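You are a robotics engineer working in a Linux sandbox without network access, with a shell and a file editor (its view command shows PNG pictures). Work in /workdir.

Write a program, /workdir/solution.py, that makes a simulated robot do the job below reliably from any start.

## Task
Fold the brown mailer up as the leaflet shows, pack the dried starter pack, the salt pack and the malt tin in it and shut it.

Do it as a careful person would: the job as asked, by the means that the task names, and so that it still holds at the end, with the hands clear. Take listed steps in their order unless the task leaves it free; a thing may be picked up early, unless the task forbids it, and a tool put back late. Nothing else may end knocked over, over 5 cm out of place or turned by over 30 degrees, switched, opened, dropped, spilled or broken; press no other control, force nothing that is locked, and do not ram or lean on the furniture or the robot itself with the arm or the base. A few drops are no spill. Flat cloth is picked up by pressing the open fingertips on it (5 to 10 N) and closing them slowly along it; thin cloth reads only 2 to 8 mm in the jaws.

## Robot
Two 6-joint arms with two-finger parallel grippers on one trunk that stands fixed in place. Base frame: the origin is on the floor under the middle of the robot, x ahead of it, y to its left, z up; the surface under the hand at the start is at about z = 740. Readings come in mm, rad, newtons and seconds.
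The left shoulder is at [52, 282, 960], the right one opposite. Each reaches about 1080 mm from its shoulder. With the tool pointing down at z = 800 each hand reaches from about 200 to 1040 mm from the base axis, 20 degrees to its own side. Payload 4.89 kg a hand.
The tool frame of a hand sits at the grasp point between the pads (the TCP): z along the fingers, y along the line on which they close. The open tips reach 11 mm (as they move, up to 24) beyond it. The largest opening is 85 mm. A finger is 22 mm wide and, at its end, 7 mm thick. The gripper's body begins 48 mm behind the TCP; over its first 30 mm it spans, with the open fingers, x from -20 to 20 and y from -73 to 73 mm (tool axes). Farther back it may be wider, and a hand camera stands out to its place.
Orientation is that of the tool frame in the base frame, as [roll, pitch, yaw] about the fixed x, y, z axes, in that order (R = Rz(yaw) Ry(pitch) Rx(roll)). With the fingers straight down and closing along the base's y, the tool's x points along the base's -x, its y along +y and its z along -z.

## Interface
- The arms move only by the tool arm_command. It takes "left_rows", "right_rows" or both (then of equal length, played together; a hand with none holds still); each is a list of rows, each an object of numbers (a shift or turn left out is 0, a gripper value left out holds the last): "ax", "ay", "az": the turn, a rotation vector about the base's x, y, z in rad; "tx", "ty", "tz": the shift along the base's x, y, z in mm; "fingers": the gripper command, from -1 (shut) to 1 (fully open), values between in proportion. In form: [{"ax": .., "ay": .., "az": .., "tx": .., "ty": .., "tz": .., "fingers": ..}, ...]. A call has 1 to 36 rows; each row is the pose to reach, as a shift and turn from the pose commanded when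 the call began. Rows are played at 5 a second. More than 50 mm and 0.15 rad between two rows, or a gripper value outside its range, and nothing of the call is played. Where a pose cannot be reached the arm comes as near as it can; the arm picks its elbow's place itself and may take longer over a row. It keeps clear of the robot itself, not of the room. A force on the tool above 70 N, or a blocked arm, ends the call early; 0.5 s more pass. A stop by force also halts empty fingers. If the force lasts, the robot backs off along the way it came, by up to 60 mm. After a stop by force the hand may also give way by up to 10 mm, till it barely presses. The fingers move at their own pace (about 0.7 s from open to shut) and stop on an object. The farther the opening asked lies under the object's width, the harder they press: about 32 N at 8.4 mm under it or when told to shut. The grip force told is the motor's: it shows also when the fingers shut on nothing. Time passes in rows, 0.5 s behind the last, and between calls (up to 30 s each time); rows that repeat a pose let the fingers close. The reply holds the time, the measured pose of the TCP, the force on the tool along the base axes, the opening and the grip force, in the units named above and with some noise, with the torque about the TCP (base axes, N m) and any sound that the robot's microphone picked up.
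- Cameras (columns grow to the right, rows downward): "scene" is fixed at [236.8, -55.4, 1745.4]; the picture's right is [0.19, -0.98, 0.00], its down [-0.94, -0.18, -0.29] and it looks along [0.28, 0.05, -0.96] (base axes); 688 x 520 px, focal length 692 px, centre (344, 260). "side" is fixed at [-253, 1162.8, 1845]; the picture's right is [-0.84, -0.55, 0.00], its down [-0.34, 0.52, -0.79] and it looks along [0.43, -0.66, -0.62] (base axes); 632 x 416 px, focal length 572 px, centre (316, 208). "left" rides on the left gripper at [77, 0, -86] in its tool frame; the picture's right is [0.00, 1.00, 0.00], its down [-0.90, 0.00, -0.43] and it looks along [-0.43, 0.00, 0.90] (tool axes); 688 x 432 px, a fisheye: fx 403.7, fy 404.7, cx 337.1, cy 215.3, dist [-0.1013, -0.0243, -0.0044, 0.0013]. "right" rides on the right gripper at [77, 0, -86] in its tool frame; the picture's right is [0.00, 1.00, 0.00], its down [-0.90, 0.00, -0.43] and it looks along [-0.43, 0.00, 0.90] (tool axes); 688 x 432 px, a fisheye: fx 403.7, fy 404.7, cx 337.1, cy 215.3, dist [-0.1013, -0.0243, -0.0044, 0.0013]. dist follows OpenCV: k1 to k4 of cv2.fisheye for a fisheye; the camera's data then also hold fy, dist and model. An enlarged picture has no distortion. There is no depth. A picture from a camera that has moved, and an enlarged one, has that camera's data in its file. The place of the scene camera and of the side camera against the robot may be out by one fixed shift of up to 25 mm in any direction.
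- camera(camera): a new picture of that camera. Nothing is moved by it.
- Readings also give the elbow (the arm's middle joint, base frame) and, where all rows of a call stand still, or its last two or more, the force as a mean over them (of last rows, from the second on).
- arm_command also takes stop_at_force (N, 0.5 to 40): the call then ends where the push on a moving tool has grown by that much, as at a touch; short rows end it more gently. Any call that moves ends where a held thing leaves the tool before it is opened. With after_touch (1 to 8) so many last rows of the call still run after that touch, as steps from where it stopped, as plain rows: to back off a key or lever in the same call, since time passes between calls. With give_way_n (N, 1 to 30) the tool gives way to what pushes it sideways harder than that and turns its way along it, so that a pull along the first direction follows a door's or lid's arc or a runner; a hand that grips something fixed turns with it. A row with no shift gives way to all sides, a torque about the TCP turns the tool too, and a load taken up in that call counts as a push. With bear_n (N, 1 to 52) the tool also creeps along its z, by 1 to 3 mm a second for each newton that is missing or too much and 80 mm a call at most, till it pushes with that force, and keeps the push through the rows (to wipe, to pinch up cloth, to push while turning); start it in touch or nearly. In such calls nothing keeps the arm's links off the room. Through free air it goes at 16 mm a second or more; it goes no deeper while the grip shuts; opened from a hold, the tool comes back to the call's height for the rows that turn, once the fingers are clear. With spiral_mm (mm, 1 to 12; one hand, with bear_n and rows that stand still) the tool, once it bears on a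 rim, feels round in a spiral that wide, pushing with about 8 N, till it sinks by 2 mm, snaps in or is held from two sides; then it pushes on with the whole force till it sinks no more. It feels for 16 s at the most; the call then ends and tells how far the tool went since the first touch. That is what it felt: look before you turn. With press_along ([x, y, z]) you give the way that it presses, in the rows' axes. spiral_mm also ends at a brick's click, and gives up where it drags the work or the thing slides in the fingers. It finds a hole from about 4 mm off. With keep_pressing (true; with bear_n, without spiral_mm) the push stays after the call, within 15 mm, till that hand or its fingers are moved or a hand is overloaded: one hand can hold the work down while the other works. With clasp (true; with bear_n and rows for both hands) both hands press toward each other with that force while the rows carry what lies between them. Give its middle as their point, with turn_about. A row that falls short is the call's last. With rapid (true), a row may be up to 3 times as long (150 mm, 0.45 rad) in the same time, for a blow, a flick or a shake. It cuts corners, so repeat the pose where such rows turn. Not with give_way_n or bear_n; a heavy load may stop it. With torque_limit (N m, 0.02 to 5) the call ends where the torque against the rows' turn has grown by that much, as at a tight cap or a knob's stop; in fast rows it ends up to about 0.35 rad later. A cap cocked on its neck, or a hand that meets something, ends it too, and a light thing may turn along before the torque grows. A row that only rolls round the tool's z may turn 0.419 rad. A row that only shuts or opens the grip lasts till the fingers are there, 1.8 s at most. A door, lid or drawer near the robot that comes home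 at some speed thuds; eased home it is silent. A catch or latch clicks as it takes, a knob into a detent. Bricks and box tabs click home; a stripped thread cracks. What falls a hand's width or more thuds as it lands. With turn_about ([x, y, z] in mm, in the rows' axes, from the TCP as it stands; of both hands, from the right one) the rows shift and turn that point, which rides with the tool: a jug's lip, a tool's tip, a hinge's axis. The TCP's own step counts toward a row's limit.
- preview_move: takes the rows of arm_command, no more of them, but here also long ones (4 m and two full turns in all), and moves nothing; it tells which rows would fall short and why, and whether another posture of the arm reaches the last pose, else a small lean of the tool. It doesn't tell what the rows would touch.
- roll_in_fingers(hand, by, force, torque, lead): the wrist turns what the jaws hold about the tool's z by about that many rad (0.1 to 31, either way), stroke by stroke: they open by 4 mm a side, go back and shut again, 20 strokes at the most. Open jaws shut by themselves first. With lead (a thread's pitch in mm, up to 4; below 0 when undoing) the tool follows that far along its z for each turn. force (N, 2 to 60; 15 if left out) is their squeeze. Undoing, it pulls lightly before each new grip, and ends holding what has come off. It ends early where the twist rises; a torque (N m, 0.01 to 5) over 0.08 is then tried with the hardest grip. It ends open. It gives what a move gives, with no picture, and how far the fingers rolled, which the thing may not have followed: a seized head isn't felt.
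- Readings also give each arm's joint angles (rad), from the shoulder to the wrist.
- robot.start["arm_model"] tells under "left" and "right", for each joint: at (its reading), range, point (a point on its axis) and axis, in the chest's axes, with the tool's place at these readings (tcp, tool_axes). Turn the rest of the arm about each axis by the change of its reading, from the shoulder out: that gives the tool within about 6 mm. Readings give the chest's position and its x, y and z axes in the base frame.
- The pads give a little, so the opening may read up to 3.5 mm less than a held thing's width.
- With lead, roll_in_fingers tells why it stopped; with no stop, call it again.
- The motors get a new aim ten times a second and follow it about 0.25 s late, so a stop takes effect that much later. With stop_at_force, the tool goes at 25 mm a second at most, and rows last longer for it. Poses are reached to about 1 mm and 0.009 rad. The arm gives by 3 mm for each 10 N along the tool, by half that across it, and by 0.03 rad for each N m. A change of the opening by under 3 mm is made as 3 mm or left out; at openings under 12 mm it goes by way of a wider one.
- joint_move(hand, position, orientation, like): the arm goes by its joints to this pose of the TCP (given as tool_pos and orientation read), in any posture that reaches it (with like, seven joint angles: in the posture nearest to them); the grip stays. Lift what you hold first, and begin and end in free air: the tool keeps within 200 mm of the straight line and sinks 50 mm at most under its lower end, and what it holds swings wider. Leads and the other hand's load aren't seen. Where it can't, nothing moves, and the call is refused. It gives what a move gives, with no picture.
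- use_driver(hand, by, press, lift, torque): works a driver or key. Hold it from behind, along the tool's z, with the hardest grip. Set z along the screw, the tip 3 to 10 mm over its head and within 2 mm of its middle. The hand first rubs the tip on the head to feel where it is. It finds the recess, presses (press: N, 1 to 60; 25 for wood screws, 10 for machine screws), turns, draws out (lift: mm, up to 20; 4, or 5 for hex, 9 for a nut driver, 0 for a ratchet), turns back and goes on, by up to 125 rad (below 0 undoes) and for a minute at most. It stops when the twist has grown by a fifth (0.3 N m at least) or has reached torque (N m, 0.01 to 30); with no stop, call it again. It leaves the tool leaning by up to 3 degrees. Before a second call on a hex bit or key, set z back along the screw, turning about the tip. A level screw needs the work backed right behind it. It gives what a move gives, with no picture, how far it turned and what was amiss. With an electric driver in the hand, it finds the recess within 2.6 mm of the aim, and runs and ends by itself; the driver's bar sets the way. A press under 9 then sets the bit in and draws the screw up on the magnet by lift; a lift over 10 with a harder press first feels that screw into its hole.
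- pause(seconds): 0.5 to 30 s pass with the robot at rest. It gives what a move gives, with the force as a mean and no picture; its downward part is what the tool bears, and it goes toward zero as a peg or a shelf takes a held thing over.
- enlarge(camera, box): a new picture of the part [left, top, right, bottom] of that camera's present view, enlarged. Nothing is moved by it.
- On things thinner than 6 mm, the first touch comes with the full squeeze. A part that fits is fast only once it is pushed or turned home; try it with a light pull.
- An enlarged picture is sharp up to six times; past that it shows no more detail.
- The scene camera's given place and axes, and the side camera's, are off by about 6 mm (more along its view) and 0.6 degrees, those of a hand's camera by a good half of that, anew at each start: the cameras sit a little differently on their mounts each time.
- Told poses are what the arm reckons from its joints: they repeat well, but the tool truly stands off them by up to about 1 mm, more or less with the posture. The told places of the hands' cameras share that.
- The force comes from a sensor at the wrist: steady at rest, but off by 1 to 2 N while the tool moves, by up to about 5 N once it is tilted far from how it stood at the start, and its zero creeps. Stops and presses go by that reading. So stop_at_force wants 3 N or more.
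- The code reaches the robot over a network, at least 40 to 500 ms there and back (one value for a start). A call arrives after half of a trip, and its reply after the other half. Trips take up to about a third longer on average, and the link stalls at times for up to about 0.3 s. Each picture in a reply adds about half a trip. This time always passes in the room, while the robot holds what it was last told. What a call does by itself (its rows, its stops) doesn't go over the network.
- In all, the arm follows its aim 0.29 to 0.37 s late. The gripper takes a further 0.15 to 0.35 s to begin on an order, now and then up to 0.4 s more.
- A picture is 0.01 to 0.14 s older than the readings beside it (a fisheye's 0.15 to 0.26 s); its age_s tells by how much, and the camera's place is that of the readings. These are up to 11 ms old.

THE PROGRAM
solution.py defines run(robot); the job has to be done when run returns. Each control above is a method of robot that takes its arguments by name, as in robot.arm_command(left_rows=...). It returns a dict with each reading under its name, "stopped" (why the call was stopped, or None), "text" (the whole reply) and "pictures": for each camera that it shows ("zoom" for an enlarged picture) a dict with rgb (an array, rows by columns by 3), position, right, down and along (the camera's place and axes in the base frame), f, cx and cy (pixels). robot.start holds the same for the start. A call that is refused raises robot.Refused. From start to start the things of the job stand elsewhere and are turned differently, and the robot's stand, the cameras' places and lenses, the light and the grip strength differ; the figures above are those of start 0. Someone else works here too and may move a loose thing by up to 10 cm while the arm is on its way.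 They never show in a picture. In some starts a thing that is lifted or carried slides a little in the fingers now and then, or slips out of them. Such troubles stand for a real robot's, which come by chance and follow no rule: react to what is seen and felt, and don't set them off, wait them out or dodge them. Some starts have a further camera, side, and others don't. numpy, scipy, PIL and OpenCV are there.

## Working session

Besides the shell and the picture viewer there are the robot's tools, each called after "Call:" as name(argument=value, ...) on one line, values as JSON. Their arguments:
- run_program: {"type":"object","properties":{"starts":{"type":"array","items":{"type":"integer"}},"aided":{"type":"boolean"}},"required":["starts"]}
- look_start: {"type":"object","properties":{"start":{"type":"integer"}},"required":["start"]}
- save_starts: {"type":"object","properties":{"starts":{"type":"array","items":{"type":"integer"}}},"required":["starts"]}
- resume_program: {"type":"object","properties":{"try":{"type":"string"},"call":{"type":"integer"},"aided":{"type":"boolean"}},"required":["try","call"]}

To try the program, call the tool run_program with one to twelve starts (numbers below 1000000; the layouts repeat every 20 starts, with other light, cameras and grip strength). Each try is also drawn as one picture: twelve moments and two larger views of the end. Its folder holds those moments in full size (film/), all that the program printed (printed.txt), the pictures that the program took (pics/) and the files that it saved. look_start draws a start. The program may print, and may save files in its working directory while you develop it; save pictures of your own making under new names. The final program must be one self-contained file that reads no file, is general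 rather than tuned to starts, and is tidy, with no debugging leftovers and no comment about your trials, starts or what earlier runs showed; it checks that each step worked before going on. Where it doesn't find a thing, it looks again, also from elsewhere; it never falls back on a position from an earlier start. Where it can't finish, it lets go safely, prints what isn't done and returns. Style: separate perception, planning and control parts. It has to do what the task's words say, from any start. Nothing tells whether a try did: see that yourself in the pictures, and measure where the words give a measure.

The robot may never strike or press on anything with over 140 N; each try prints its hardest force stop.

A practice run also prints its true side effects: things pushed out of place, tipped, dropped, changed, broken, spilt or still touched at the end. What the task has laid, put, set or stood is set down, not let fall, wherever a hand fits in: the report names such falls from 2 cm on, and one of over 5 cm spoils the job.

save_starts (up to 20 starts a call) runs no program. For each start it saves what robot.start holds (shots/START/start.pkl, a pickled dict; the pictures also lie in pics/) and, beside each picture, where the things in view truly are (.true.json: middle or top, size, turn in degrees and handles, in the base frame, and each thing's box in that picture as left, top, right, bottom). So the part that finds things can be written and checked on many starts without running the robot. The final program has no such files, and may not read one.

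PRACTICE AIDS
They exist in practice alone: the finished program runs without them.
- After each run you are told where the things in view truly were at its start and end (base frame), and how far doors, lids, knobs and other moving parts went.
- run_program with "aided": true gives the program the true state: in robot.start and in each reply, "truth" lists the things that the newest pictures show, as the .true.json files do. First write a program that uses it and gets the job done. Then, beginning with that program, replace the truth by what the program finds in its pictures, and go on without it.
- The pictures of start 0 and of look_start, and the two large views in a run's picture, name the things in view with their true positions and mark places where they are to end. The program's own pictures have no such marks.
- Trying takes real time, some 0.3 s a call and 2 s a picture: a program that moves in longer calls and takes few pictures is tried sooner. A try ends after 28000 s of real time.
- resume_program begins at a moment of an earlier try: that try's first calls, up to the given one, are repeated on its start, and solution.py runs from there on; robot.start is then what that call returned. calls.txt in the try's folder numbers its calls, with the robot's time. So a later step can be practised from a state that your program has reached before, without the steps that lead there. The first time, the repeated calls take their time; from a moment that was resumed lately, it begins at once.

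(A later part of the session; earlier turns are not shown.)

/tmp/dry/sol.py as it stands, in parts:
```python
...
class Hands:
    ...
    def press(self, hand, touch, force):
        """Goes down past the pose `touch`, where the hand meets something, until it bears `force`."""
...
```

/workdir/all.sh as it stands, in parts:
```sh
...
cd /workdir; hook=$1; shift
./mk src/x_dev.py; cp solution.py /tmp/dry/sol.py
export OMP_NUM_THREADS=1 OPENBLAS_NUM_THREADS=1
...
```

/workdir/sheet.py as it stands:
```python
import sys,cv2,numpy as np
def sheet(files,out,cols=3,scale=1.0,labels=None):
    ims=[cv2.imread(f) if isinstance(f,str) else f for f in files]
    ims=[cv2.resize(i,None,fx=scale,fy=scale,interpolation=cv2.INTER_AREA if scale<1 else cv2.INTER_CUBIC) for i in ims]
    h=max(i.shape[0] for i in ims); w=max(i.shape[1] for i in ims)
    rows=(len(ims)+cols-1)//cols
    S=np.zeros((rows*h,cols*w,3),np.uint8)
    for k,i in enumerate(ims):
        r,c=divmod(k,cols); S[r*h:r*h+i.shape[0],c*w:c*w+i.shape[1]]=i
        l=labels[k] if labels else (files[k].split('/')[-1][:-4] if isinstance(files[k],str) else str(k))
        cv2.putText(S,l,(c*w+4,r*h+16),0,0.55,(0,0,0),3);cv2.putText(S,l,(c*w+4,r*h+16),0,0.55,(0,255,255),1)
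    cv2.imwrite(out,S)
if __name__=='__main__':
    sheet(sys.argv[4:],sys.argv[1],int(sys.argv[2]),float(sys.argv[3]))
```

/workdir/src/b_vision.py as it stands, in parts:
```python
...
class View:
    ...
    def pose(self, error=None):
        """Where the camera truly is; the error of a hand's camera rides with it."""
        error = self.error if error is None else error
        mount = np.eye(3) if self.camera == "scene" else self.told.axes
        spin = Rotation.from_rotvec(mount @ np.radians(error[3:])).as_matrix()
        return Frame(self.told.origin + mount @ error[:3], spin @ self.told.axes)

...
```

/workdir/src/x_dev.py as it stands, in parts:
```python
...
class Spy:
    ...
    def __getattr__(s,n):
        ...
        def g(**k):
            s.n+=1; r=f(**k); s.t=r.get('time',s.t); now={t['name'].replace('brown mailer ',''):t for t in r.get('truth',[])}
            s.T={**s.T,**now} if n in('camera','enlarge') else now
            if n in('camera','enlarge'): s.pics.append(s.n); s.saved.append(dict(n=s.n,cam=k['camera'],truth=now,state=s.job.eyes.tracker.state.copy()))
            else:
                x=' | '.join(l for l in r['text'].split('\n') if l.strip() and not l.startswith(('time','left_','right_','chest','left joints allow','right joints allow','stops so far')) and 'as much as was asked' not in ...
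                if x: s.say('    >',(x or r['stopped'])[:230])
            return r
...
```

```bash
cd /workdir; for s in 42 43 78 37 54 45; do echo == $s; grep -nE "!!|>" runs/030_start$s/log.txt | cut -c1-260 | sed -E 's/sc [0-9.,]*$//'; done; ls runs/030_start46/pics
```

```text
== 42
54: 220 t475     > heard: click 
58: 235 t513     > heard: click 
== 43
51: 207 t441     > heard: click 
55: 225 t487     > heard: click 
== 78
51: 201 t461     > heard: click 
55: 215 t499     > heard: click 
== 37
11:  56 t143     > stopped in row 10 (right hand): the held thing left the tool; the commanded pose is now the measured one 
35: 142 t370     > the right forearm leant on something, up to 65 N | hardest press of base, trunk or arm so far: 59 N | stopped in row 4 (right hand): the arm was blocked (forearm on something outside); the commanded pose is now the measured one 
36: 143 t372     > the right forearm leant on something, up to 11 N | hardest press of base, trunk or arm so far: 59 N 
37: 143 t372 !! scoop the right hand was stopped: stopped in row 4 (right hand): the arm was blocked (forearm on something outside); the commanded pose is now the measured one err(-0.8 -0.0 0.0) L[-2.2 -0.   2.5] w3.0 
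38: 143 t372 !! raise_side the right hand was stopped: stopped in row 4 (right hand): the arm was blocked (forearm on something outside); the commanded pose is now the measured one err(-0.8 -0.0 0.0) L[-2.2 -0.   2.5] w3.0 
39: 144 t374     > the right forearm leant on something, up to 11 N | hardest press of base, trunk or arm so far: 59 N 
40: 145 t375     > hardest press of base, trunk or arm so far: 59 N 
41: 146 t381     > hardest press of base, trunk or arm so far: 59 N 
42: 147 t383     > hardest press of base, trunk or arm so far: 59 N 
43: 148 t384     > hardest press of base, trunk or arm so far: 59 N 
44: 149 t386     > hardest press of base, trunk or arm so far: 59 N 
45: 150 t390     > hardest press of base, trunk or arm so far: 59 N 
47: 152 t397     > hardest press of base, trunk or arm so far: 59 N 
48: 153 t400     > hardest press of base, trunk or arm so far: 59 N 
50: 157 t406     > hardest press of base, trunk or arm so far: 59 N 
51: 158 t407     > hardest press of base, trunk or arm so far: 59 N 
52: 159 t411     > hardest press of base, trunk or arm so far: 59 N 
53: 160 t413     > hardest press of base, trunk or arm so far: 59 N 
54: 161 t414     > hardest press of base, trunk or arm so far: 59 N 
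57: 164 t418     > hardest press of base, trunk or arm so far: 59 N 
58: 165 t424     > hardest press of base, trunk or arm so far: 59 N 
59: 166 t425     > the right forearm leant on something, up to 44 N | hardest press of base, trunk or arm so far: 59 N 
60: 167 t427     > hardest press of base, trunk or arm so far: 59 N 
62: 168 t430     > hardest press of base, trunk or arm so far: 59 N 
63: 169 t432     > hardest press of base, trunk or arm so far: 59 N 
64: 170 t438     > hardest press of base, trunk or arm so far: 59 N 
67: 173 t442     > hardest press of base, trunk or arm so far: 59 N 
68: 174 t444     > hardest press of base, trunk or arm so far: 59 N 
69: 175 t446     > hardest press of base, trunk or arm so far: 59 N 
71: 179 t452     > hardest press of base, trunk or arm so far: 59 N 
72: 180 t454     > hardest press of base, trunk or arm so far: 59 N 
73: 181 t457     > hardest press of base, trunk or arm so far: 59 N 
74: 182 t460     > hardest press of base, trunk or arm so far: 59 N 
75: 183 t461     > hardest press of base, trunk or arm so far: 59 N 
76: 184 t462     > hardest press of base, trunk or arm so far: 59 N 
79: 187 t466     > hardest press of base, trunk or arm so far: 59 N 
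80: 188 t471     > hardest press of base, trunk or arm so far: 59 N 
81: 189 t473     > hardest press of base, trunk or arm so far: 59 N 
82: 190 t475     > hardest press of base, trunk or arm so far: 59 N 
84: 191 t478     > hardest press of base, trunk or arm so far: 59 N 
85: 192 t480     > hardest press of base, trunk or arm so far: 59 N 
86: 193 t485     > hardest press of base, trunk or arm so far: 59 N 
89: 196 t490     > hardest press of base, trunk or arm so far: 59 N 
90: 197 t491     > hardest press of base, trunk or arm so far: 59 N 
91: 198 t493     > hardest press of base, trunk or arm so far: 59 N 
93: 202 t498     > hardest press of base, trunk or arm so far: 59 N 
94: 203 t501     > hardest press of base, trunk or arm so far: 59 N 
95: 204 t504     > hardest press of base, trunk or arm so far: 59 N 
96: 205 t506     > hardest press of base, trunk or arm so far: 59 N 
97: 206 t507     > hardest press of base, trunk or arm so far: 59 N 
98: 207 t508     > hardest press of base, trunk or arm so far: 59 N 
99: 208 t510     > hardest press of base, trunk or arm so far: 59 N 
102: 211 t516     > hardest press of base, trunk or arm so far: 59 N 
103: 212 t524     > hardest press of base, trunk or arm so far: 59 N 
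104: 213 t525     > hardest press of base, trunk or arm so far: 59 N 
106: 214 t529     > hardest press of base, trunk or arm so far: 59 N 
107: 215 t532     > hardest press of base, trunk or arm so far: 59 N 
108: 216 t534     > hardest press of base, trunk or arm so far: 59 N 
109: 217 t537     > hardest press of base, trunk or arm so far: 59 N 
110: 218 t540     > hardest press of base, trunk or arm so far: 59 N 
111: 219 t542     > heard: click | hardest press of base, trunk or arm so far: 59 N 
112: 220 t547     > hardest press of base, trunk or arm so far: 59 N 
113: 221 t550     > hardest press of base, trunk or arm so far: 59 N 
115: 222 t552     > hardest press of base, trunk or arm so far: 59 N 
116: 223 t553     > hardest press of base, trunk or arm so far: 59 N 
117: 224 t555     > hardest press of base, trunk or arm so far: 59 N 
119: 227 t561     > hardest press of base, trunk or arm so far: 59 N 
120: 228 t569     > hardest press of base, trunk or arm so far: 59 N 
121: 229 t570     > hardest press of base, trunk or arm so far: 59 N 
123: 230 t574     > hardest press of base, trunk or arm so far: 59 N 
124: 231 t577     > hardest press of base, trunk or arm so far: 59 N 
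125: 232 t580     > hardest press of base, trunk or arm so far: 59 N 
126: 233 t582     > hardest press of base, trunk or arm so far: 59 N 
127: 234 t585     > hardest press of base, trunk or arm so far: 59 N 
128: 235 t588     > hardest press of base, trunk or arm so far: 59 N 
129: 236 t590     > hardest press of base, trunk or arm so far: 59 N | stopped in row 4 (left hand): the held thing left the tool; the commanded pose is now the measured one 
130: 237 t594     > hardest press of base, trunk or arm so far: 59 N 
131: 238 t598     > hardest press of base, trunk or arm so far: 59 N 
132: 239 t600     > heard: click | hardest press of base, trunk or arm so far: 59 N 
133: 240 t605     > hardest press of base, trunk or arm so far: 59 N 
134: 241 t607     > hardest press of base, trunk or arm so far: 59 N 
136: 242 t609     > hardest press of base, trunk or arm so far: 59 N 
137: 243 t611     > hardest press of base, trunk or arm so far: 59 N 
138: 244 t614     > hardest press of base, trunk or arm so far: 59 N 
140: 247 t618     > hardest press of base, trunk or arm so far: 59 N 
141: 248 t620     > hardest press of base, trunk or arm so far: 59 N 
142: 249 t623     > hardest press of base, trunk or arm so far: 59 N 
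143: 250 t626     > hardest press of base, trunk or arm so far: 59 N 
144: 251 t628     > hardest press of base, trunk or arm so far: 59 N 
146: 253 t630     > hardest press of base, trunk or arm so far: 59 N 
147: 254 t631     > hardest press of base, trunk or arm so far: 59 N 
148: 255 t635     > hardest press of base, trunk or arm so far: 59 N 
149: 256 t636     > hardest press of base, trunk or arm so far: 59 N 
152: 259 t640     > hardest press of base, trunk or arm so far: 59 N 
153: 260 t643     > hardest press of base, trunk or arm so far: 59 N 
154: 261 t644     > hardest press of base, trunk or arm so far: 59 N 
155: 262 t646     > hardest press of base, trunk or arm so far: 59 N 
156: 263 t649     > hardest press of base, trunk or arm so far: 59 N 
157: 264 t651     > hardest press of base, trunk or arm so far: 59 N 
159: 265 t654     > hardest press of base, trunk or arm so far: 59 N 
160: 266 t657     > hardest press of base, trunk or arm so far: 59 N 
161: 267 t659     > hardest press of base, trunk or arm so far: 59 N 
163: 268 t661     > hardest press of base, trunk or arm so far: 59 N 
164: 269 t664     > hardest press of base, trunk or arm so far: 59 N 
166: 271 t667     > hardest press of base, trunk or arm so far: 59 N 
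167: 272 t668     > hardest press of base, trunk or arm so far: 59 N 
169: 274 t671     > hardest press of base, trunk or arm so far: 59 N 
170: 275 t672     > hardest press of base, trunk or arm so far: 59 N 
171: 276 t677     > hardest press of base, trunk or arm so far: 59 N 
172: 277 t681     > hardest press of base, trunk or arm so far: 59 N 
174: 280 t688     > hardest press of base, trunk or arm so far: 59 N 
175: 281 t689     > hardest press of base, trunk or arm so far: 59 N 
177: 283 t692     > hardest press of base, trunk or arm so far: 59 N 
178: 284 t694     > hardest press of base, trunk or arm so far: 59 N 
179: 285 t697     > hardest press of base, trunk or arm so far: 59 N 
180: 286 t698     > hardest press of base, trunk or arm so far: 59 N 
183: 288 t702     > hardest press of base, trunk or arm so far: 59 N 
184: 289 t705     > hardest press of base, trunk or arm so far: 59 N 
185: 290 t707     > hardest press of base, trunk or arm so far: 59 N 
186: 291 t710     > hardest press of base, trunk or arm so far: 59 N 
187: 292 t712     > hardest press of base, trunk or arm so far: 59 N 
188: 293 t714     > hardest press of base, trunk or arm so far: 59 N 
190: 294 t717     > hardest press of base, trunk or arm so far: 59 N 
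191: 295 t720     > hardest press of base, trunk or arm so far: 59 N 
192: 296 t722     > hardest press of base, trunk or arm so far: 59 N 
194: 297 t724     > hardest press of base, trunk or arm so far: 59 N 
195: 298 t727     > hardest press of base, trunk or arm so far: 59 N 
197: 300 t732     > hardest press of base, trunk or arm so far: 59 N 
198: 301 t733     > hardest press of base, trunk or arm so far: 59 N 
200: 303 t736     > hardest press of base, trunk or arm so far: 59 N 
201: 304 t737     > hardest press of base, trunk or arm so far: 59 N 
202: 305 t741     > hardest press of base, trunk or arm so far: 59 N 
203: 306 t742     > hardest press of base, trunk or arm so far: 59 N 
206: 308 t746     > hardest press of base, trunk or arm so far: 59 N 
207: 309 t748     > hardest press of base, trunk or arm so far: 59 N 
208: 310 t750     > hardest press of base, trunk or arm so far: 59 N 
209: 311 t752     > hardest press of base, trunk or arm so far: 59 N 
210: 312 t755     > hardest press of base, trunk or arm so far: 59 N 
211: 313 t756     > hardest press of base, trunk or arm so far: 59 N 
213: 314 t759     > hardest press of base, trunk or arm so far: 59 N 
214: 315 t762     > hardest press of base, trunk or arm so far: 59 N 
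216: 317 t768     > hardest press of base, trunk or arm so far: 59 N 
218: 321 t774     > hardest press of base, trunk or arm so far: 59 N 
219: 322 t780     > hardest press of base, trunk or arm so far: 59 N 
221: 326 t786     > hardest press of base, trunk or arm so far: 59 N 
222: 327 t787     > hardest press of base, trunk or arm so far: 59 N 
223: 328 t791     > hardest press of base, trunk or arm so far: 59 N 
224: 329 t793     > hardest press of base, trunk or arm so far: 59 N 
225: 330 t795     > hardest press of base, trunk or arm so far: 59 N 
226: 331 t796     > hardest press of base, trunk or arm so far: 59 N 
229: 334 t802     > hardest press of base, trunk or arm so far: 59 N 
230: 335 t805     > hardest press of base, trunk or arm so far: 59 N 
232: 336 t808     > hardest press of base, trunk or arm so far: 59 N 
234: 339 t816     > hardest press of base, trunk or arm so far: 59 N 
235: 340 t819     > hardest press of base, trunk or arm so far: 59 N 
236: 341 t825     > hardest press of base, trunk or arm so far: 59 N 
237: 342 t827     > hardest press of base, trunk or arm so far: 59 N 
238: 343 t829     > hardest press of base, trunk or arm so far: 59 N 
239: 344 t833     > hardest press of base, trunk or arm so far: 59 N 
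242: 347 t838     > hardest press of base, trunk or arm so far: 59 N 
243: 348 t842     > hardest press of base, trunk or arm so far: 59 N 
244: 349 t846     > hardest press of base, trunk or arm so far: 59 N 
245: 350 t849     > hardest press of base, trunk or arm so far: 59 N 
247: 351 t852     > hardest press of base, trunk or arm so far: 59 N 
249: 354 t856     > hardest press of base, trunk or arm so far: 59 N 
250: 355 t857     > hardest press of base, trunk or arm so far: 59 N 
251: 356 t860     > hardest press of base, trunk or arm so far: 59 N 
253: 360 t866     > hardest press of base, trunk or arm so far: 59 N 
254: 361 t869     > hardest press of base, trunk or arm so far: 59 N 
255: 362 t872     > hardest press of base, trunk or arm so far: 59 N 
256: 363 t873     > hardest press of base, trunk or arm so far: 59 N 
257: 364 t874     > hardest press of base, trunk or arm so far: 59 N 
260: 367 t879     > hardest press of base, trunk or arm so far: 59 N 
261: 368 t883     > hardest press of base, trunk or arm so far: 59 N 
262: 369 t887     > hardest press of base, trunk or arm so far: 59 N 
263: 370 t890     > hardest press of base, trunk or arm so far: 59 N 
265: 371 t893     > hardest press of base, trunk or arm so far: 59 N 
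267: 374 t901     > hardest press of base, trunk or arm so far: 59 N 
268: 375 t906     > hardest press of base, trunk or arm so far: 59 N 
270: 376 t911     > hardest press of base, trunk or arm so far: 59 N 
272: 379 t918     > hardest press of base, trunk or arm so far: 59 N 
273: 380 t920     > hardest press of base, trunk or arm so far: 59 N 
274: 381 t922     > hardest press of base, trunk or arm so far: 59 N 
275: 382 t924     > hardest press of base, trunk or arm so far: 59 N 
276: 383 t930     > hardest press of base, trunk or arm so far: 59 N 
278: 385 t934     > hardest press of base, trunk or arm so far: 59 N 
279: 386 t939     > hardest press of base, trunk or arm so far: 59 N 
280: 387 t942     > hardest press of base, trunk or arm so far: 59 N 
281: 388 t943     > hardest press of base, trunk or arm so far: 59 N 
284: 390 t950     > hardest press of base, trunk or arm so far: 59 N 
285: 391 t952     > hardest press of base, trunk or arm so far: 59 N 
286: 392 t956     > hardest press of base, trunk or arm so far: 59 N 
287: 393 t957     > hardest press of base, trunk or arm so far: 59 N 
288: 394 t960     > hardest press of base, trunk or arm so far: 59 N 
289: 395 t963     > hardest press of base, trunk or arm so far: 59 N 
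291: 396 t966     > hardest press of base, trunk or arm so far: 59 N 
292: 397 t977     > hardest press of base, trunk or arm so far: 59 N 
293: 398 t979     > hardest press of base, trunk or arm so far: 59 N 
294: 399 t983     > hardest press of base, trunk or arm so far: 59 N 
296: 400 t985     > hardest press of base, trunk or arm so far: 59 N 
297: 401 t990     > hardest press of base, trunk or arm so far: 59 N 
299: 405 t997     > hardest press of base, trunk or arm so far: 59 N 
300: 406 t1002     > hardest press of base, trunk or arm so far: 59 N 
== 54
6:  33 t 76     > stopped in row 2 (right hand): the force on the tool passed its limit at 70 N (the readings are from after the stop); the commanded pose is now the measured one 
7:  33 t 76 !! prise_front_wall the left hand was stopped: stopped in row 2 (right hand): the force on the tool passed its limit at 70 N (the readings are from after the stop); the commanded pose is now the measured one err(1.3 -2.5 0.6) R[ 3.  -2.1  5.9] w0.0
57: 221 t500     > heard: click 
61: 236 t540     > heard: click 
== 45
36: 145 t340     > the right forearm leant on something, up to 24 N | stopped in row 5 (right hand): the arm was blocked (forearm on something outside); the commanded pose is now the measured one 
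37: 145 t340 !! fold_ear the right hand was stopped: stopped in row 5 (right hand): the arm was blocked (forearm on something outside); the commanded pose is now the measured one err(1.3 -0.7 -0.1) L[ 1.5 -0.4  2.9] w2.8 
43: 172 t399     > the right forearm leant on something, up to 26 N 
44: 173 t402     > the right forearm leant on something, up to 69 N | hardest press of base, trunk or arm so far: 68 N 
45: 174 t406     > hardest press of base, trunk or arm so far: 68 N 
46: 175 t409     > hardest press of base, trunk or arm so far: 68 N 
48: 176 t411     > hardest press of base, trunk or arm so far: 68 N 
50: 179 t414     > hardest press of base, trunk or arm so far: 68 N 
51: 180 t419     > hardest press of base, trunk or arm so far: 68 N 
52: 181 t421     > hardest press of base, trunk or arm so far: 68 N 
53: 182 t422     > hardest press of base, trunk or arm so far: 68 N 
55: 183 t425     > hardest press of base, trunk or arm so far: 68 N 
56: 184 t427     > hardest press of base, trunk or arm so far: 68 N 
57: 185 t432     > hardest press of base, trunk or arm so far: 68 N 
60: 188 t435     > hardest press of base, trunk or arm so far: 68 N 
61: 189 t437     > hardest press of base, trunk or arm so far: 68 N 
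62: 190 t440     > hardest press of base, trunk or arm so far: 68 N 
64: 194 t445     > hardest press of base, trunk or arm so far: 68 N 
65: 195 t446     > hardest press of base, trunk or arm so far: 68 N 
66: 196 t449     > hardest press of base, trunk or arm so far: 68 N 
67: 197 t451     > hardest press of base, trunk or arm so far: 68 N 
68: 198 t452     > hardest press of base, trunk or arm so far: 68 N 
69: 199 t453     > hardest press of base, trunk or arm so far: 68 N 
70: 200 t454     > hardest press of base, trunk or arm so far: 68 N 
73: 203 t457     > hardest press of base, trunk or arm so far: 68 N 
74: 204 t462     > hardest press of base, trunk or arm so far: 68 N 
75: 205 t463     > hardest press of base, trunk or arm so far: 68 N 
76: 206 t464     > hardest press of base, trunk or arm so far: 68 N 
78: 207 t468     > hardest press of base, trunk or arm so far: 68 N 
79: 208 t470     > hardest press of base, trunk or arm so far: 68 N 
80: 209 t474     > hardest press of base, trunk or arm so far: 68 N 
83: 212 t478     > hardest press of base, trunk or arm so far: 68 N 
84: 213 t479     > hardest press of base, trunk or arm so far: 68 N 
85: 214 t481     > hardest press of base, trunk or arm so far: 68 N 
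87: 218 t485     > hardest press of base, trunk or arm so far: 68 N 
88: 219 t487     > hardest press of base, trunk or arm so far: 68 N 
89: 220 t490     > hardest press of base, trunk or arm so far: 68 N 
90: 221 t492     > hardest press of base, trunk or arm so far: 68 N 
91: 222 t493     > hardest press of base, trunk or arm so far: 68 N 
92: 223 t494     > hardest press of base, trunk or arm so far: 68 N 
93: 224 t496     > hardest press of base, trunk or arm so far: 68 N 
96: 227 t500     > hardest press of base, trunk or arm so far: 68 N 
97: 228 t508     > hardest press of base, trunk or arm so far: 68 N 
98: 229 t509     > hardest press of base, trunk or arm so far: 68 N 
100: 230 t512     > hardest press of base, trunk or arm so far: 68 N 
101: 231 t514     > hardest press of base, trunk or arm so far: 68 N 
102: 232 t519     > hardest press of base, trunk or arm so far: 68 N 
103: 233 t522     > hardest press of base, trunk or arm so far: 68 N 
104: 234 t524     > hardest press of base, trunk or arm so far: 68 N 
105: 235 t528     > heard: click | hardest press of base, trunk or arm so far: 68 N 
106: 236 t530     > hardest press of base, trunk or arm so far: 68 N 
108: 237 t532     > hardest press of base, trunk or arm so far: 68 N 
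109: 238 t533     > hardest press of base, trunk or arm so far: 68 N 
110: 239 t535     > hardest press of base, trunk or arm so far: 68 N 
112: 242 t540     > hardest press of base, trunk or arm so far: 68 N 
113: 243 t548     > hardest press of base, trunk or arm so far: 68 N 
114: 244 t549     > hardest press of base, trunk or arm so far: 68 N 
116: 245 t552     > hardest press of base, trunk or arm so far: 68 N 
117: 246 t554     > heard: click | hardest press of base, trunk or arm so far: 68 N 
118: 247 t559     > hardest press of base, trunk or arm so far: 68 N 
119: 248 t561     > hardest press of base, trunk or arm so far: 68 N 
121: 249 t562     > hardest press of base, trunk or arm so far: 68 N 
122: 250 t564     > hardest press of base, trunk or arm so far: 68 N 
123: 251 t566     > hardest press of base, trunk or arm so far: 68 N 
125: 254 t570     > hardest press of base, trunk or arm so far: 68 N 
126: 255 t571     > hardest press of base, trunk or arm so far: 68 N 
127: 256 t574     > hardest press of base, trunk or arm so far: 68 N 
128: 257 t577     > hardest press of base, trunk or arm so far: 68 N 
129: 258 t578     > hardest press of base, trunk or arm so far: 68 N 
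131: 260 t580     > hardest press of base, trunk or arm so far: 68 N 
132: 261 t581     > hardest press of base, trunk or arm so far: 68 N 
133: 262 t583     > hardest press of base, trunk or arm so far: 68 N 
134: 263 t584     > hardest press of base, trunk or arm so far: 68 N 
137: 266 t587     > hardest press of base, trunk or arm so far: 68 N 
138: 267 t590     > hardest press of base, trunk or arm so far: 68 N 
139: 268 t591     > hardest press of base, trunk or arm so far: 68 N 
140: 269 t593     > hardest press of base, trunk or arm so far: 68 N 
141: 270 t595     > hardest press of base, trunk or arm so far: 68 N 
142: 271 t596     > hardest press of base, trunk or arm so far: 68 N 
144: 272 t600     > hardest press of base, trunk or arm so far: 68 N 
145: 273 t602     > hardest press of base, trunk or arm so far: 68 N 
146: 274 t604     > hardest press of base, trunk or arm so far: 68 N 
148: 275 t606     > hardest press of base, trunk or arm so far: 68 N 
149: 276 t608     > hardest press of base, trunk or arm so far: 68 N 
151: 278 t611     > hardest press of base, trunk or arm so far: 68 N 
152: 279 t612     > hardest press of base, trunk or arm so far: 68 N 
154: 281 t614     > hardest press of base, trunk or arm so far: 68 N 
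155: 282 t616     > hardest press of base, trunk or arm so far: 68 N 
156: 283 t618     > hardest press of base, trunk or arm so far: 68 N 
157: 284 t619     > hardest press of base, trunk or arm so far: 68 N 
160: 287 t622     > hardest press of base, trunk or arm so far: 68 N 
161: 288 t625     > hardest press of base, trunk or arm so far: 68 N 
162: 289 t626     > hardest press of base, trunk or arm so far: 68 N 
163: 290 t628     > hardest press of base, trunk or arm so far: 68 N 
164: 291 t630     > hardest press of base, trunk or arm so far: 68 N 
165: 292 t631     > hardest press of base, trunk or arm so far: 68 N 
167: 293 t635     > hardest press of base, trunk or arm so far: 68 N 
168: 294 t637     > hardest press of base, trunk or arm so far: 68 N 
169: 295 t638     > hardest press of base, trunk or arm so far: 68 N 
171: 296 t640     > hardest press of base, trunk or arm so far: 68 N 
172: 297 t643     > hardest press of base, trunk or arm so far: 68 N 
174: 299 t646     > hardest press of base, trunk or arm so far: 68 N 
175: 300 t647     > hardest press of base, trunk or arm so far: 68 N 
177: 302 t649     > hardest press of base, trunk or arm so far: 68 N 
178: 303 t650     > hardest press of base, trunk or arm so far: 68 N 
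179: 304 t652     > hardest press of base, trunk or arm so far: 68 N 
180: 305 t655     > hardest press of base, trunk or arm so far: 68 N 
181: 305 t655 !! pick the thing was not where the fingers closed err(1.0 -1.1 0.1) 
182: 306 t656     > hardest press of base, trunk or arm so far: 68 N 
183: 307 t658     > hardest press of base, trunk or arm so far: 68 N 
184: 308 t663     > hardest press of base, trunk or arm so far: 68 N 
185: 309 t666     > hardest press of base, trunk or arm so far: 68 N 
188: 312 t673     > hardest press of base, trunk or arm so far: 68 N 
189: 313 t674     > hardest press of base, trunk or arm so far: 68 N 
191: 315 t676     > hardest press of base, trunk or arm so far: 68 N 
192: 316 t677     > hardest press of base, trunk or arm so far: 68 N 
194: 318 t679     > hardest press of base, trunk or arm so far: 68 N 
195: 319 t680     > hardest press of base, trunk or arm so far: 68 N 
196: 320 t683     > hardest press of base, trunk or arm so far: 68 N 
197: 321 t684     > hardest press of base, trunk or arm so far: 68 N 
200: 323 t686     > hardest press of base, trunk or arm so far: 68 N 
201: 324 t688     > hardest press of base, trunk or arm so far: 68 N 
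202: 325 t690     > hardest press of base, trunk or arm so far: 68 N 
203: 326 t692     > hardest press of base, trunk or arm so far: 68 N 
204: 327 t694     > hardest press of base, trunk or arm so far: 68 N 
205: 328 t695     > hardest press of base, trunk or arm so far: 68 N 
207: 329 t697     > hardest press of base, trunk or arm so far: 68 N 
208: 330 t700     > hardest press of base, trunk or arm so far: 68 N 
210: 332 t706     > hardest press of base, trunk or arm so far: 68 N 
212: 336 t711     > hardest press of base, trunk or arm so far: 68 N 
213: 337 t717     > hardest press of base, trunk or arm so far: 68 N 
215: 341 t721     > hardest press of base, trunk or arm so far: 68 N 
216: 342 t722     > hardest press of base, trunk or arm so far: 68 N 
217: 343 t726     > hardest press of base, trunk or arm so far: 68 N 
218: 344 t728     > hardest press of base, trunk or arm so far: 68 N 
219: 345 t729     > hardest press of base, trunk or arm so far: 68 N 
220: 346 t730     > hardest press of base, trunk or arm so far: 68 N 
223: 349 t735     > hardest press of base, trunk or arm so far: 68 N 
224: 350 t737     > hardest press of base, trunk or arm so far: 68 N 
226: 351 t740     > hardest press of base, trunk or arm so far: 68 N 
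228: 354 t747     > hardest press of base, trunk or arm so far: 68 N 
229: 355 t750     > hardest press of base, trunk or arm so far: 68 N 
230: 356 t755     > hardest press of base, trunk or arm so far: 68 N 
231: 357 t758     > hardest press of base, trunk or arm so far: 68 N 
232: 358 t759     > hardest press of base, trunk or arm so far: 68 N 
233: 359 t763     > hardest press of base, trunk or arm so far: 68 N 
236: 362 t767     > hardest press of base, trunk or arm so far: 68 N 
237: 363 t771     > hardest press of base, trunk or arm so far: 68 N 
238: 364 t774     > hardest press of base, trunk or arm so far: 68 N 
239: 365 t777     > hardest press of base, trunk or arm so far: 68 N 
241: 366 t780     > hardest press of base, trunk or arm so far: 68 N 
243: 369 t783     > hardest press of base, trunk or arm so far: 68 N 
244: 370 t784     > hardest press of base, trunk or arm so far: 68 N 
245: 371 t786     > hardest press of base, trunk or arm so far: 68 N 
247: 375 t791     > hardest press of base, trunk or arm so far: 68 N 
248: 376 t793     > hardest press of base, trunk or arm so far: 68 N 
249: 377 t796     > hardest press of base, trunk or arm so far: 68 N 
250: 378 t797     > hardest press of base, trunk or arm so far: 68 N 
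253: 381 t801     > hardest press of base, trunk or arm so far: 68 N 
254: 382 t805     > hardest press of base, trunk or arm so far: 68 N 
255: 383 t808     > hardest press of base, trunk or arm so far: 68 N 
256: 384 t811     > hardest press of base, trunk or arm so far: 68 N 
258: 385 t814     > hardest press of base, trunk or arm so far: 68 N 
260: 388 t821     > hardest press of base, trunk or arm so far: 68 N 
261: 389 t826     > hardest press of base, trunk or arm so far: 68 N 
263: 390 t831     > hardest press of base, trunk or arm so far: 68 N 
265: 393 t838     > hardest press of base, trunk or arm so far: 68 N 
266: 394 t840     > hardest press of base, trunk or arm so far: 68 N 
267: 395 t841     > hardest press of base, trunk or arm so far: 68 N 
268: 396 t842     > hardest press of base, trunk or arm so far: 68 N 
269: 397 t848     > hardest press of base, trunk or arm so far: 68 N 
271: 399 t852     > hardest press of base, trunk or arm so far: 68 N 
272: 400 t856     > hardest press of base, trunk or arm so far: 68 N 
273: 401 t858     > hardest press of base, trunk or arm so far: 68 N 
274: 402 t860     > hardest press of base, trunk or arm so far: 68 N 
277: 404 t866     > hardest press of base, trunk or arm so far: 68 N 
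278: 405 t867     > hardest press of base, trunk or arm so far: 68 N 
279: 406 t871     > hardest press of base, trunk or arm so far: 68 N 
280: 407 t872     > hardest press of base, trunk or arm so far: 68 N 
281: 408 t875     > hardest press of base, trunk or arm so far: 68 N 
282: 409 t878     > hardest press of base, trunk or arm so far: 68 N 
284: 410 t881     > hardest press of base, trunk or arm so far: 68 N 
285: 411 t891     > hardest press of base, trunk or arm so far: 68 N 
286: 412 t893     > hardest press of base, trunk or arm so far: 68 N 
287: 413 t897     > hardest press of base, trunk or arm so far: 68 N 
289: 414 t898     > hardest press of base, trunk or arm so far: 68 N 
290: 415 t903     > hardest press of base, trunk or arm so far: 68 N 
292: 419 t909     > hardest press of base, trunk or arm so far: 68 N 
293: 420 t914     > hardest press of base, trunk or arm so far: 68 N 
000_left.json
000_left.png
000_right.json
000_right.png
000_scene.json
000_scene.png
000_side.json
000_side.png
004_scene.json
004_scene.png
007_left.json
007_left.png
010_scene.json
010_scene.png
014_left.json
014_left.png
018_left.json
018_left.png
021_scene.json
021_scene.png
024_left.json
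024_left.png
029_left.json
029_left.png
```

```bash
cd /workdir; python3 - <<'E'
import re
p='src/x_dev.py'; s=open(p).read()
s=s.replace("'stops so far'))","'stops so far','hardest press'))")
open(p,'w').write(s)
E
cat > lg <<'E'
#!/bin/bash
# lg run start [grep pattern]
grep -v "> hardest press" runs/$1_start$2/log.txt | sed -E 's/sc [0-9.,-]*$//; s/\| hardest press[^|]*//; s/; the commanded pose.*one//' | cut -c1-190 | grep -E "${3:-.}"
E
chmod +x lg; for s in 42 43 78 37 54 45; do echo == $s; ./lg 030 $s "station|map edge" | cut -c1-60; done; ./lg 030 54 | head -14; cat /tmp/low.py
```

```text
== 42
  21 t 45 map edge 180 back 680 {'malt': ['400 -20 -90'], 'd
  53 t114 map edge 180 back 672 {'malt': ['400 -20 -90'], 'd
  53 t114 station walls 352 254 -90 
 105 t254 station sides 472 302 -90 
 310 t634 station lid 416 222 -90 
== 43
  21 t 46 map edge 284 back 768 {'malt': ['510 -172 -90'], '
  44 t 93 map edge 284 back 768 {'malt': ['510 -170 -90'], '
  44 t 93 station walls 392 302 -90 
  97 t238 station sides 504 334 -90 
 301 t608 station lid 416 222 -90 
== 78
  21 t 48 map edge 188 back 664 {'malt': ['502 -45 -90'], 'd
  45 t102 map edge 188 back 656 {'malt': ['502 -42 -90'], 'd
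  45 t102 station walls 328 206 -90 
  97 t252 station sides 464 286 -90 
 290 t627 station lid 456 222 -90 
== 37
  21 t 51 map edge 180 back 672 {'malt': ['518 -60 -90'], 'd
  46 t112 map edge 180 back 664 {'malt': ['518 -58 -90'], 'd
  46 t112 station walls 344 238 -90 
  88 t243 station sides 488 326 -90 
 320 t768 station lid 416 222 -90 
== 54
  21 t 48 map edge 284 back 768 {'malt': ['682 -150 -90'], '
  66 t144 map edge 284 back 784 {'malt': ['682 -150 -90'], '
  66 t144 station walls 392 206 -90 
 117 t288 station sides 440 278 -90 
 311 t670 station lid 440 222 -90 
== 45
  21 t 47 map edge 228 back 728 {'malt': ['298 45 -90'], 'dr
  45 t 98 map edge 228 back 728 {'malt': ['298 48 -90'], 'dr
  45 t 98 station walls 400 230 -90 
  97 t246 station sides 464 286 -90 
 335 t706 station lid 456 222 -90 
  21 t 48 map edge 284 back 768 {'malt': ['682 -150 -90'], 'drie': ['352 -180 -95'], 'salt': ['360 -270 -30', '328 -375 -45', '180 -148 -135']} 
  21 t 48 gauged 492 61 -102 err(0.4 0.0 0.6) [[-9.3, -38.2, 1.5, 0.0, 0.2, -0.4], [-2.1, -1.0, -8.3, 0.0, -0.2, 0.3], [-0.8, -0.2, -4.3, -0.2, -0.1, -0.3]] 
  21 t 48 plan left -60 [-1.7 -4.7 -8.7] 
  25 t 61   hold_down right err(1.1 0.2 0.2) R[ 9.3 -5.4 40. ] w0.0  
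  26 t 61 look 491 61 -102 L770 err(0.6 -0.5 0.2) 
  33 t 76     > stopped in row 2 (right hand): the force on the tool passed its limit at 70 N (the readings are from after the stop) 
  33 t 76 !! prise_front_wall the left hand was stopped: stopped in row 2 (right hand): the force on the tool passed its limit at 70 N (the readings are from after the stop) err(1.3 -2.5 0.6
  40 t 93 look 494 60 -103 L1515 err(1.6 -0.1 0.2) 
  40 t 93 plan left -60 [-1.7 -4.7 -8.7] 
  44 t104   hold_down right err(1.5 -0.3 0.2) R[10.9 -3.8 39.8] w0.0  
  45 t104 look 494 61 -103 L720 err(1.4 -0.3 0.2) 
  56 t128   prise_front_wall left err(3.2 -2.8 0.9) fw=57 R[ 7.7  2.3 37.1] w0.0  
  63 t144 look 496 61 -103 L1465 err(2.2 -0.8 0.6) 
  66 t144 map edge 284 back 784 {'malt': ['682 -150 -90'], 'drie': ['352 -178 -100'], 'salt': ['362 -268 -25', '330 -382 -45', '182 -150 -135']} 
import pickle,numpy as np,sys
exec(open('/workdir/solution.py').read().split('# ---------------- development')[0])
np.set_printoptions(precision=0,suppress=True,linewidth=200)
n=sys.argv[1]; st=pickle.load(open(f'/workdir/shots/{n}/start.pkl','rb')); arms={h:Arm(st,h) for h in SIDE}
R=pickle.load(open(f'/tmp/dry/{n}/rec.pkl','rb')); cur={}
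def flush(h):
    if h in cur: print(h,*cur.pop(h)[1])
for i,r in enumerate(R):
    for h in SIDE:
        a,b,rad=arms[h].capsules(r[5][h]); P=np.vstack([a[4:8],b[4:8]]); z=P[:,2]-np.tile(rad[4:8],2)-740; k=z.argmin()
        if z[k]<135:
            if h not in cur or z[k]<cur[h][0]: cur[h]=(z[k],(i,r[0][:18],'low %.0f'%z[k],'cap',4+k%4,P[k],'tcp',r[4][h][0],'elbow',a[4],'wrist1',b[4],np.degrees(r[5][h])))
        else: flush(h)
```

```bash
cd /workdir; python3 sheet.py view/a.png 2 0.9 runs/030_start46/pics/004_scene.png runs/030_start46/pics/007_left.png runs/030_start46/pics/000_left.png runs/030_start46/pics/000_right.png
```

```text
(no output)
```

View /workdir/view/a.png

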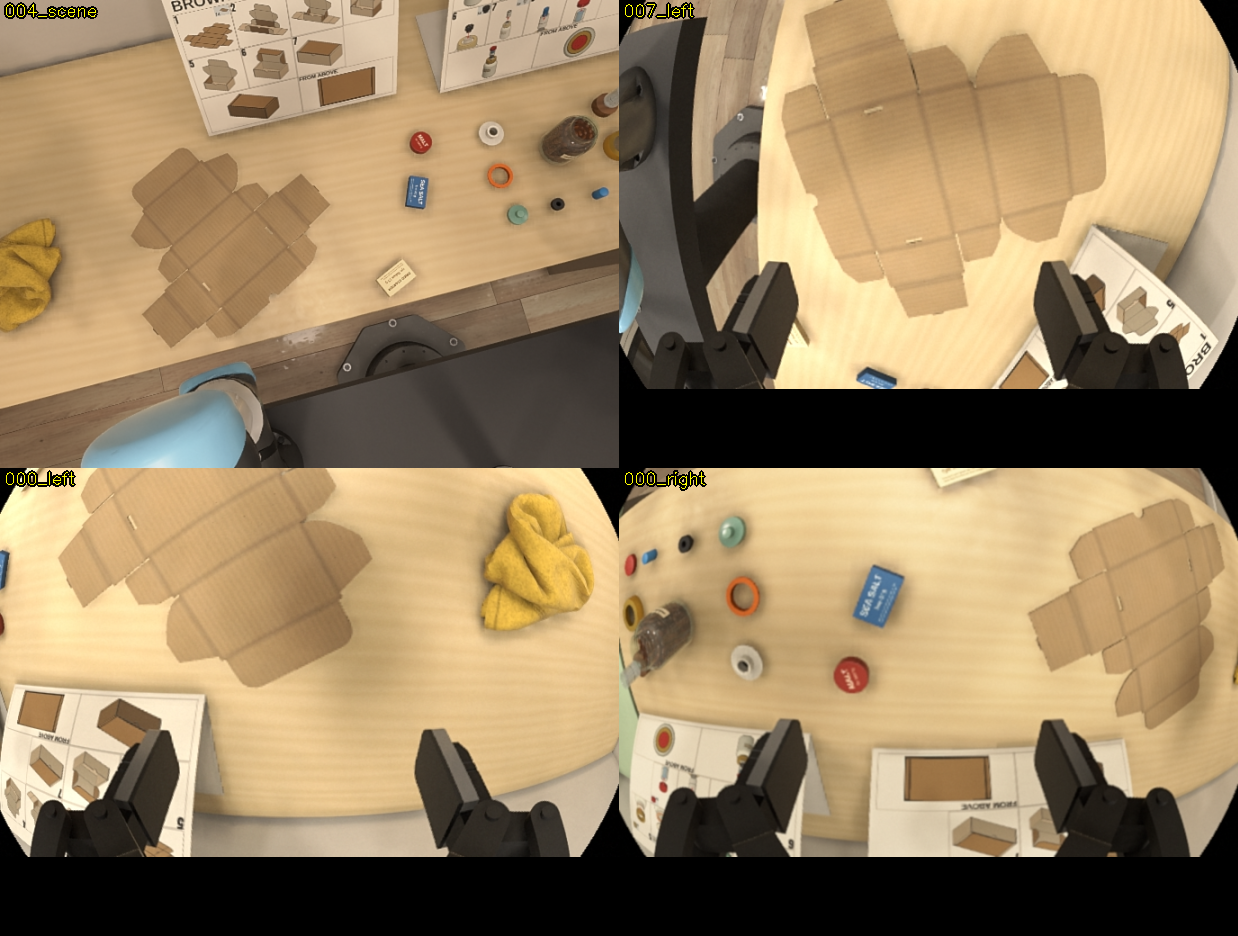

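```bash
cd /workdir; cat rep/evalcol.py; cat rep/vis.py | head -40; for s in 42 43 78 37 54 45 59; do echo == $s; ./lg 030 $s " roll| seat|click" | cut -c1-150; done; ls runs/030_start59/film | head -20; ls runs/030_start59/pics | tail -50 | grep png | tr '\n' ' '
```

```text
from relook import *
from multiprocessing import Pool
def one(d):
    S,F=load(d); res={}
    for i,s in enumerate(S[:-1]):
        if i<8 or F[i].endswith('scene.png') or (i%2 and len(S)>60): continue
        j=i+1
        while j<len(S)-1 and S[j]['cam']!='scene': j+=1
        T=Tracker(); T.state[:]=S[j]['state']
        if np.abs(S[j]['state'][:22]-s['state'][:22]).max()>6 or abs(T.state[0])<1: continue
        v=View(s['cam'],pic(F[i]),T.error(s['cam'])); rgb=cv2.GaussianBlur(v.picture['rgb'].astype(np.float32),(0,0),.9); lg=np.log(rgb+6); Y=lg[...,1]-lg[...,2]
        m=paint([v.project(o) for o in T.outlines()],v.shape); wood=(rgb[...,1]>55)&(v.yellow>-.09)&(v.yellow<.34)&(v.red<.3)&(v.red>-.05)
        out=(cv2.dilate(m,np.ones((41,41),np.uint8))>0)&(cv2.dilate(m,np.ones((13,13),np.uint8))==0)&wood; ins=(cv2.erode(m,np.ones((9,9),np.uint8))>0)&wood
        if out.sum()>1500 and ins.sum()>1500: res.setdefault(s['cam'],[]).append((v.card[out].mean(),v.table[ins].mean(),s['n']))
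    return d[5:]+' '+' | '.join('%s %.0f/%.0f max %.0f/%.0f@%d,%d'%(c[0],*(100*np.mean(r,0)[:2]),*(100*np.max(r,0)[:2]),*np.array(r)[np.argmax(r,0)[:2],2]) for c,r in sorted(res.items()))
if __name__=='__main__': print('\n'.join(Pool(2).map(one,sys.argv[1:])))
"""Offline helpers for the vision tests."""
import sys,pickle,time,json,glob,numpy as np,cv2
np.set_printoptions(precision=1,suppress=True,linewidth=200)
for p in ['a_geometry','b_vision']: exec(compile(open(f'/workdir/src/{p}.py').read(),p,'exec'),globals())
def truth(n):
    T={}
    for f in glob.glob(f'/workdir/shots/{n}/pics/*.true.json'):
        t=json.load(open(f)); T.update({x['name']:x for x in (t if isinstance(t,list) else t['things'])})
    return T
def draw(view,outlines,scale=1.0,ev=None):
    im=view.picture['rgb'][:,:,::-1].copy()
    if ev: e=view.evidence(ev); im=(im*.45+np.dstack([np.maximum(-e,0),0*e,np.maximum(e,0)])*140).astype(np.uint8)
    im=cv2.resize(im,None,fx=scale,fy=scale,interpolation=cv2.INTER_CUBIC if scale>1 else cv2.INTER_AREA)
    for o in outlines: cv2.polylines(im,[np.round((np.clip(view.project(o),-3e3,3e3)*scale+(scale-1)/2)*16).astype(np.int32)],True,(0,255,0),1,cv2.LINE_AA,4)
    return im
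def sheet(ims,cols,fn='/workdir/view/a.png'):
    H=max(i.shape[0] for i in ims); W=max(i.shape[1] for i in ims); ims=[np.pad(i,((0,H-i.shape[0]),(0,W-i.shape[1]),(0,0))) for i in ims]; ims+=[ims[0]*0]*(-len(ims)%cols)
    cv2.imwrite(fn,np.vstack([np.hstack(ims[i:i+cols]) for i in range(0,len(ims),cols)]))
== 42
 211 t448   roll right err(-0.0 -0.9 -0.2) rwt=97 row=90 riw=55 rbe=90 fw=85 L[1.3 0.6 6.1] w2.9 R[-2.1  0.1  1.3] w52.4  
 220 t475     > heard: click 
 223 t485   seat right err(0.3 -0.9 -0.2) riw=91 rwt=89 fw=88 L[-1.2  0.8  5.4] w2.9 R[ 2.7 -0.9 -0.1] w9.7  
 231 t502   roll left err(-0.1 -0.9 -0.0) lwt=99 low=90 liw=53 lbe=90 L[2.7 0.2 1.3] w52.4 R[-1.9  0.1  0.3] w9.7  
 235 t513     > heard: click 
 237 t519   seat left err(-0.1 -0.9 -0.0) liw=89 lwt=92 L[ 0.2 -0.3 -0.1] w9.7 R[0.5 0.6 0.1] w9.7  
== 43
 201 t427   roll right err(0.1 -0.3 0.3) rwt=96 row=90 riw=57 rbe=89 fw=85 L[ 0.2 -0.   5.1] w2.9 R[-2.7 -0.8  0.9] w52.5  
 207 t441     > heard: click 
 209 t448   seat right err(0.1 0.3 -0.2) rwt=86 riw=95 fw=88 L[-0.2 -0.2  4.5] w2.9 R[-1.1 -0.2  0.3] w9.6  
 217 t465   roll left err(0.9 -0.3 0.4) lwt=99 low=90 liw=50 lbe=90 L[ 2.3 -0.8  0.1] w52.5 R[-3.2 -0.3 -0.2] w9.6  
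 225 t487     > heard: click 
 228 t496   seat left err(0.3 -0.1 0.2) liw=96 lwt=84 L[-0.5 -0.9 -1.1] w9.6 R[-0.  -0.5  0.9] w9.6  
== 78
 197 t451   roll right err(-0.4 -0.1 -0.2) rwt=96 row=89 riw=54 rbe=89 fw=85 L[1.8 0.8 6.6] w2.9 R[-0.6 -0.   1.8] w52.3  
 201 t461     > heard: click 
 203 t468   seat right err(-0.1 -0.1 -0.2) rwt=83 riw=97 fw=88 L[-0.4 -0.6  6. ] w2.9 R[ 1.7 -0.3  0.2] w9.6  
 211 t488   roll left err(0.1 -0.2 0.4) lwt=99 low=90 liw=52 lbe=90 L[ 3.1 -1.   1.7] w52.3 R[-1.3  0.1  0.7] w9.6  
 215 t499     > heard: click 
 217 t505   seat left err(-0.1 -0.2 0.4) liw=89 lwt=91 L[ 0.5 -0.3  0.7] w9.6 R[ 0.5 -0.6  0.8] w9.6  
== 37
 213 t525   roll right err(-0.1 -0.3 -0.1) rwt=97 row=90 riw=55 rfe=89 rbe=90 fw=85 L[-0.5  0.6  6.4] w3.0 R[-1.5 -1.6  1.5] w52.5  
 219 t542     > heard: click 
 221 t550   seat right err(-0.1 0.2 0.0) riw=94 rwt=86 fw=88 L[-2.2  0.6  5.2] w3.3 R[ 0.2 -1.6 -0.7] w9.6  
 229 t570   roll left err(0.0 -0.3 0.3) lwt=99 low=90 liw=52 lbe=90 L[0.8 0.2 1.2] w52.5 R[-2.2 -0.8 -0.5] w9.6  
 239 t600     > heard: click 
 241 t607   seat left err(1.0 -0.3 0.3) liw=96 lwt=85 L[-1.   0.3  0. ] w9.6 R[-0.1 -0.9 -0.3] w9.6  
== 54
 218 t491   roll right err(-1.4 0.8 -0.2) rwt=97 row=90 riw=53 rbe=90 fw=85 L[1.7 1.6 3.1] w2.9 R[-1.5  0.2  1.2] w52.5  
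 221 t500     > heard: click 
 224 t508   seat right err(-0.4 0.2 -0.3) riw=98 rwt=82 fw=88 L[-0.6  0.8  4.6] w2.9 R[ 2.  -0.4 -0.1] w9.6  
 232 t529   roll left err(-0.2 -1.1 0.0) lwt=99 low=90 liw=53 lbe=90 L[2.  0.4 1. ] w52.5 R[-1.9  0.   0.5] w9.6  
 236 t540     > heard: click 
 238 t547   seat left err(-0.4 -1.1 0.0) lwt=92 liw=89 L[-0.1  0.6 -0.3] w9.6 R[ 0.1 -0.3  0.1] w9.6  
== 45
 229 t509   roll right err(0.5 -0.5 -0.2) rwt=97 row=90 riw=55 rbe=90 fw=85 L[1.5 0.4 5.4] w2.8 R[-2.   0.4  1.1] w52.0  
 235 t528     > heard: click 
 236 t530   seat right err(0.5 0.1 -0.3) riw=100 rwt=80 fw=88 L[0.7 0.4 5.7] w2.8 R[-0.9 -0.5 -0.4] w9.2  
 244 t549   roll left err(0.3 -0.9 0.0) lwt=99 low=90 liw=53 lbe=90 L[ 2.6 -0.3  0.8] w52.4 R[-2.7 -0.5 -0.6] w9.2  
 246 t554     > heard: click 
 248 t561   seat left err(0.3 -0.9 0.0) lwt=90 liw=91 L[ 2.1 -0.2  0.1] w9.6 R[-2.3 -0.3 -0.4] w9.2  
== 59
 215 t456   roll right err(-0.9 0.4 0.0) rwt=82 row=88 riw=70 rbe=89 fw=82 L[-0.4  2.3  6.5] w2.8 R[-1.   0.3  0.7] w52.4  
 224 t486 !! seat the right tab did not click into its slot err(-0.2 -0.5 -0.1) riw=102 rwt=67 L[-2.1  1.9  7. ] w2.8 R[-0.3  0.2 -0.4] w26.0 
 248 t539 !! roll the right inner wall jammed err(-4.0 0.4 -1.2) riw=94 rwt=20 row=81 rfe=135 rbe=88 fw=88 L[7.9 2.  4.8] w3.2 
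 272 t592 !! roll the right inner wall jammed err(-4.3 0.6 -1.1) riw=94 rwt=20 row=82 rfe=137 fw=88 L[8.2 1.5 3.1] w3.2 
00_0s.png
01_20s.png
02_47s.png
03_74s.png
04_103s.png
05_127s.png
06_164s.png
07_223s.png
08_292s.png
09_407s.png
10_511s.png
11_610s.png
213_zoom.png 214_left.png 215_right.png 222_zoom.png 223_left.png 232_zoom.png 233_left.png 238_zoom.png 239_left.png 240_right.png 248_zoom.png 249_right.png 272_zoom.png 276_zoom.png 277_left.png 278_right.png 285_zoom.png 286_right.png 298_zoom.png 302_zoom.png 303_left.png 304_right.png 311_zoom.png 312_right.png 324_zoom.png 
```

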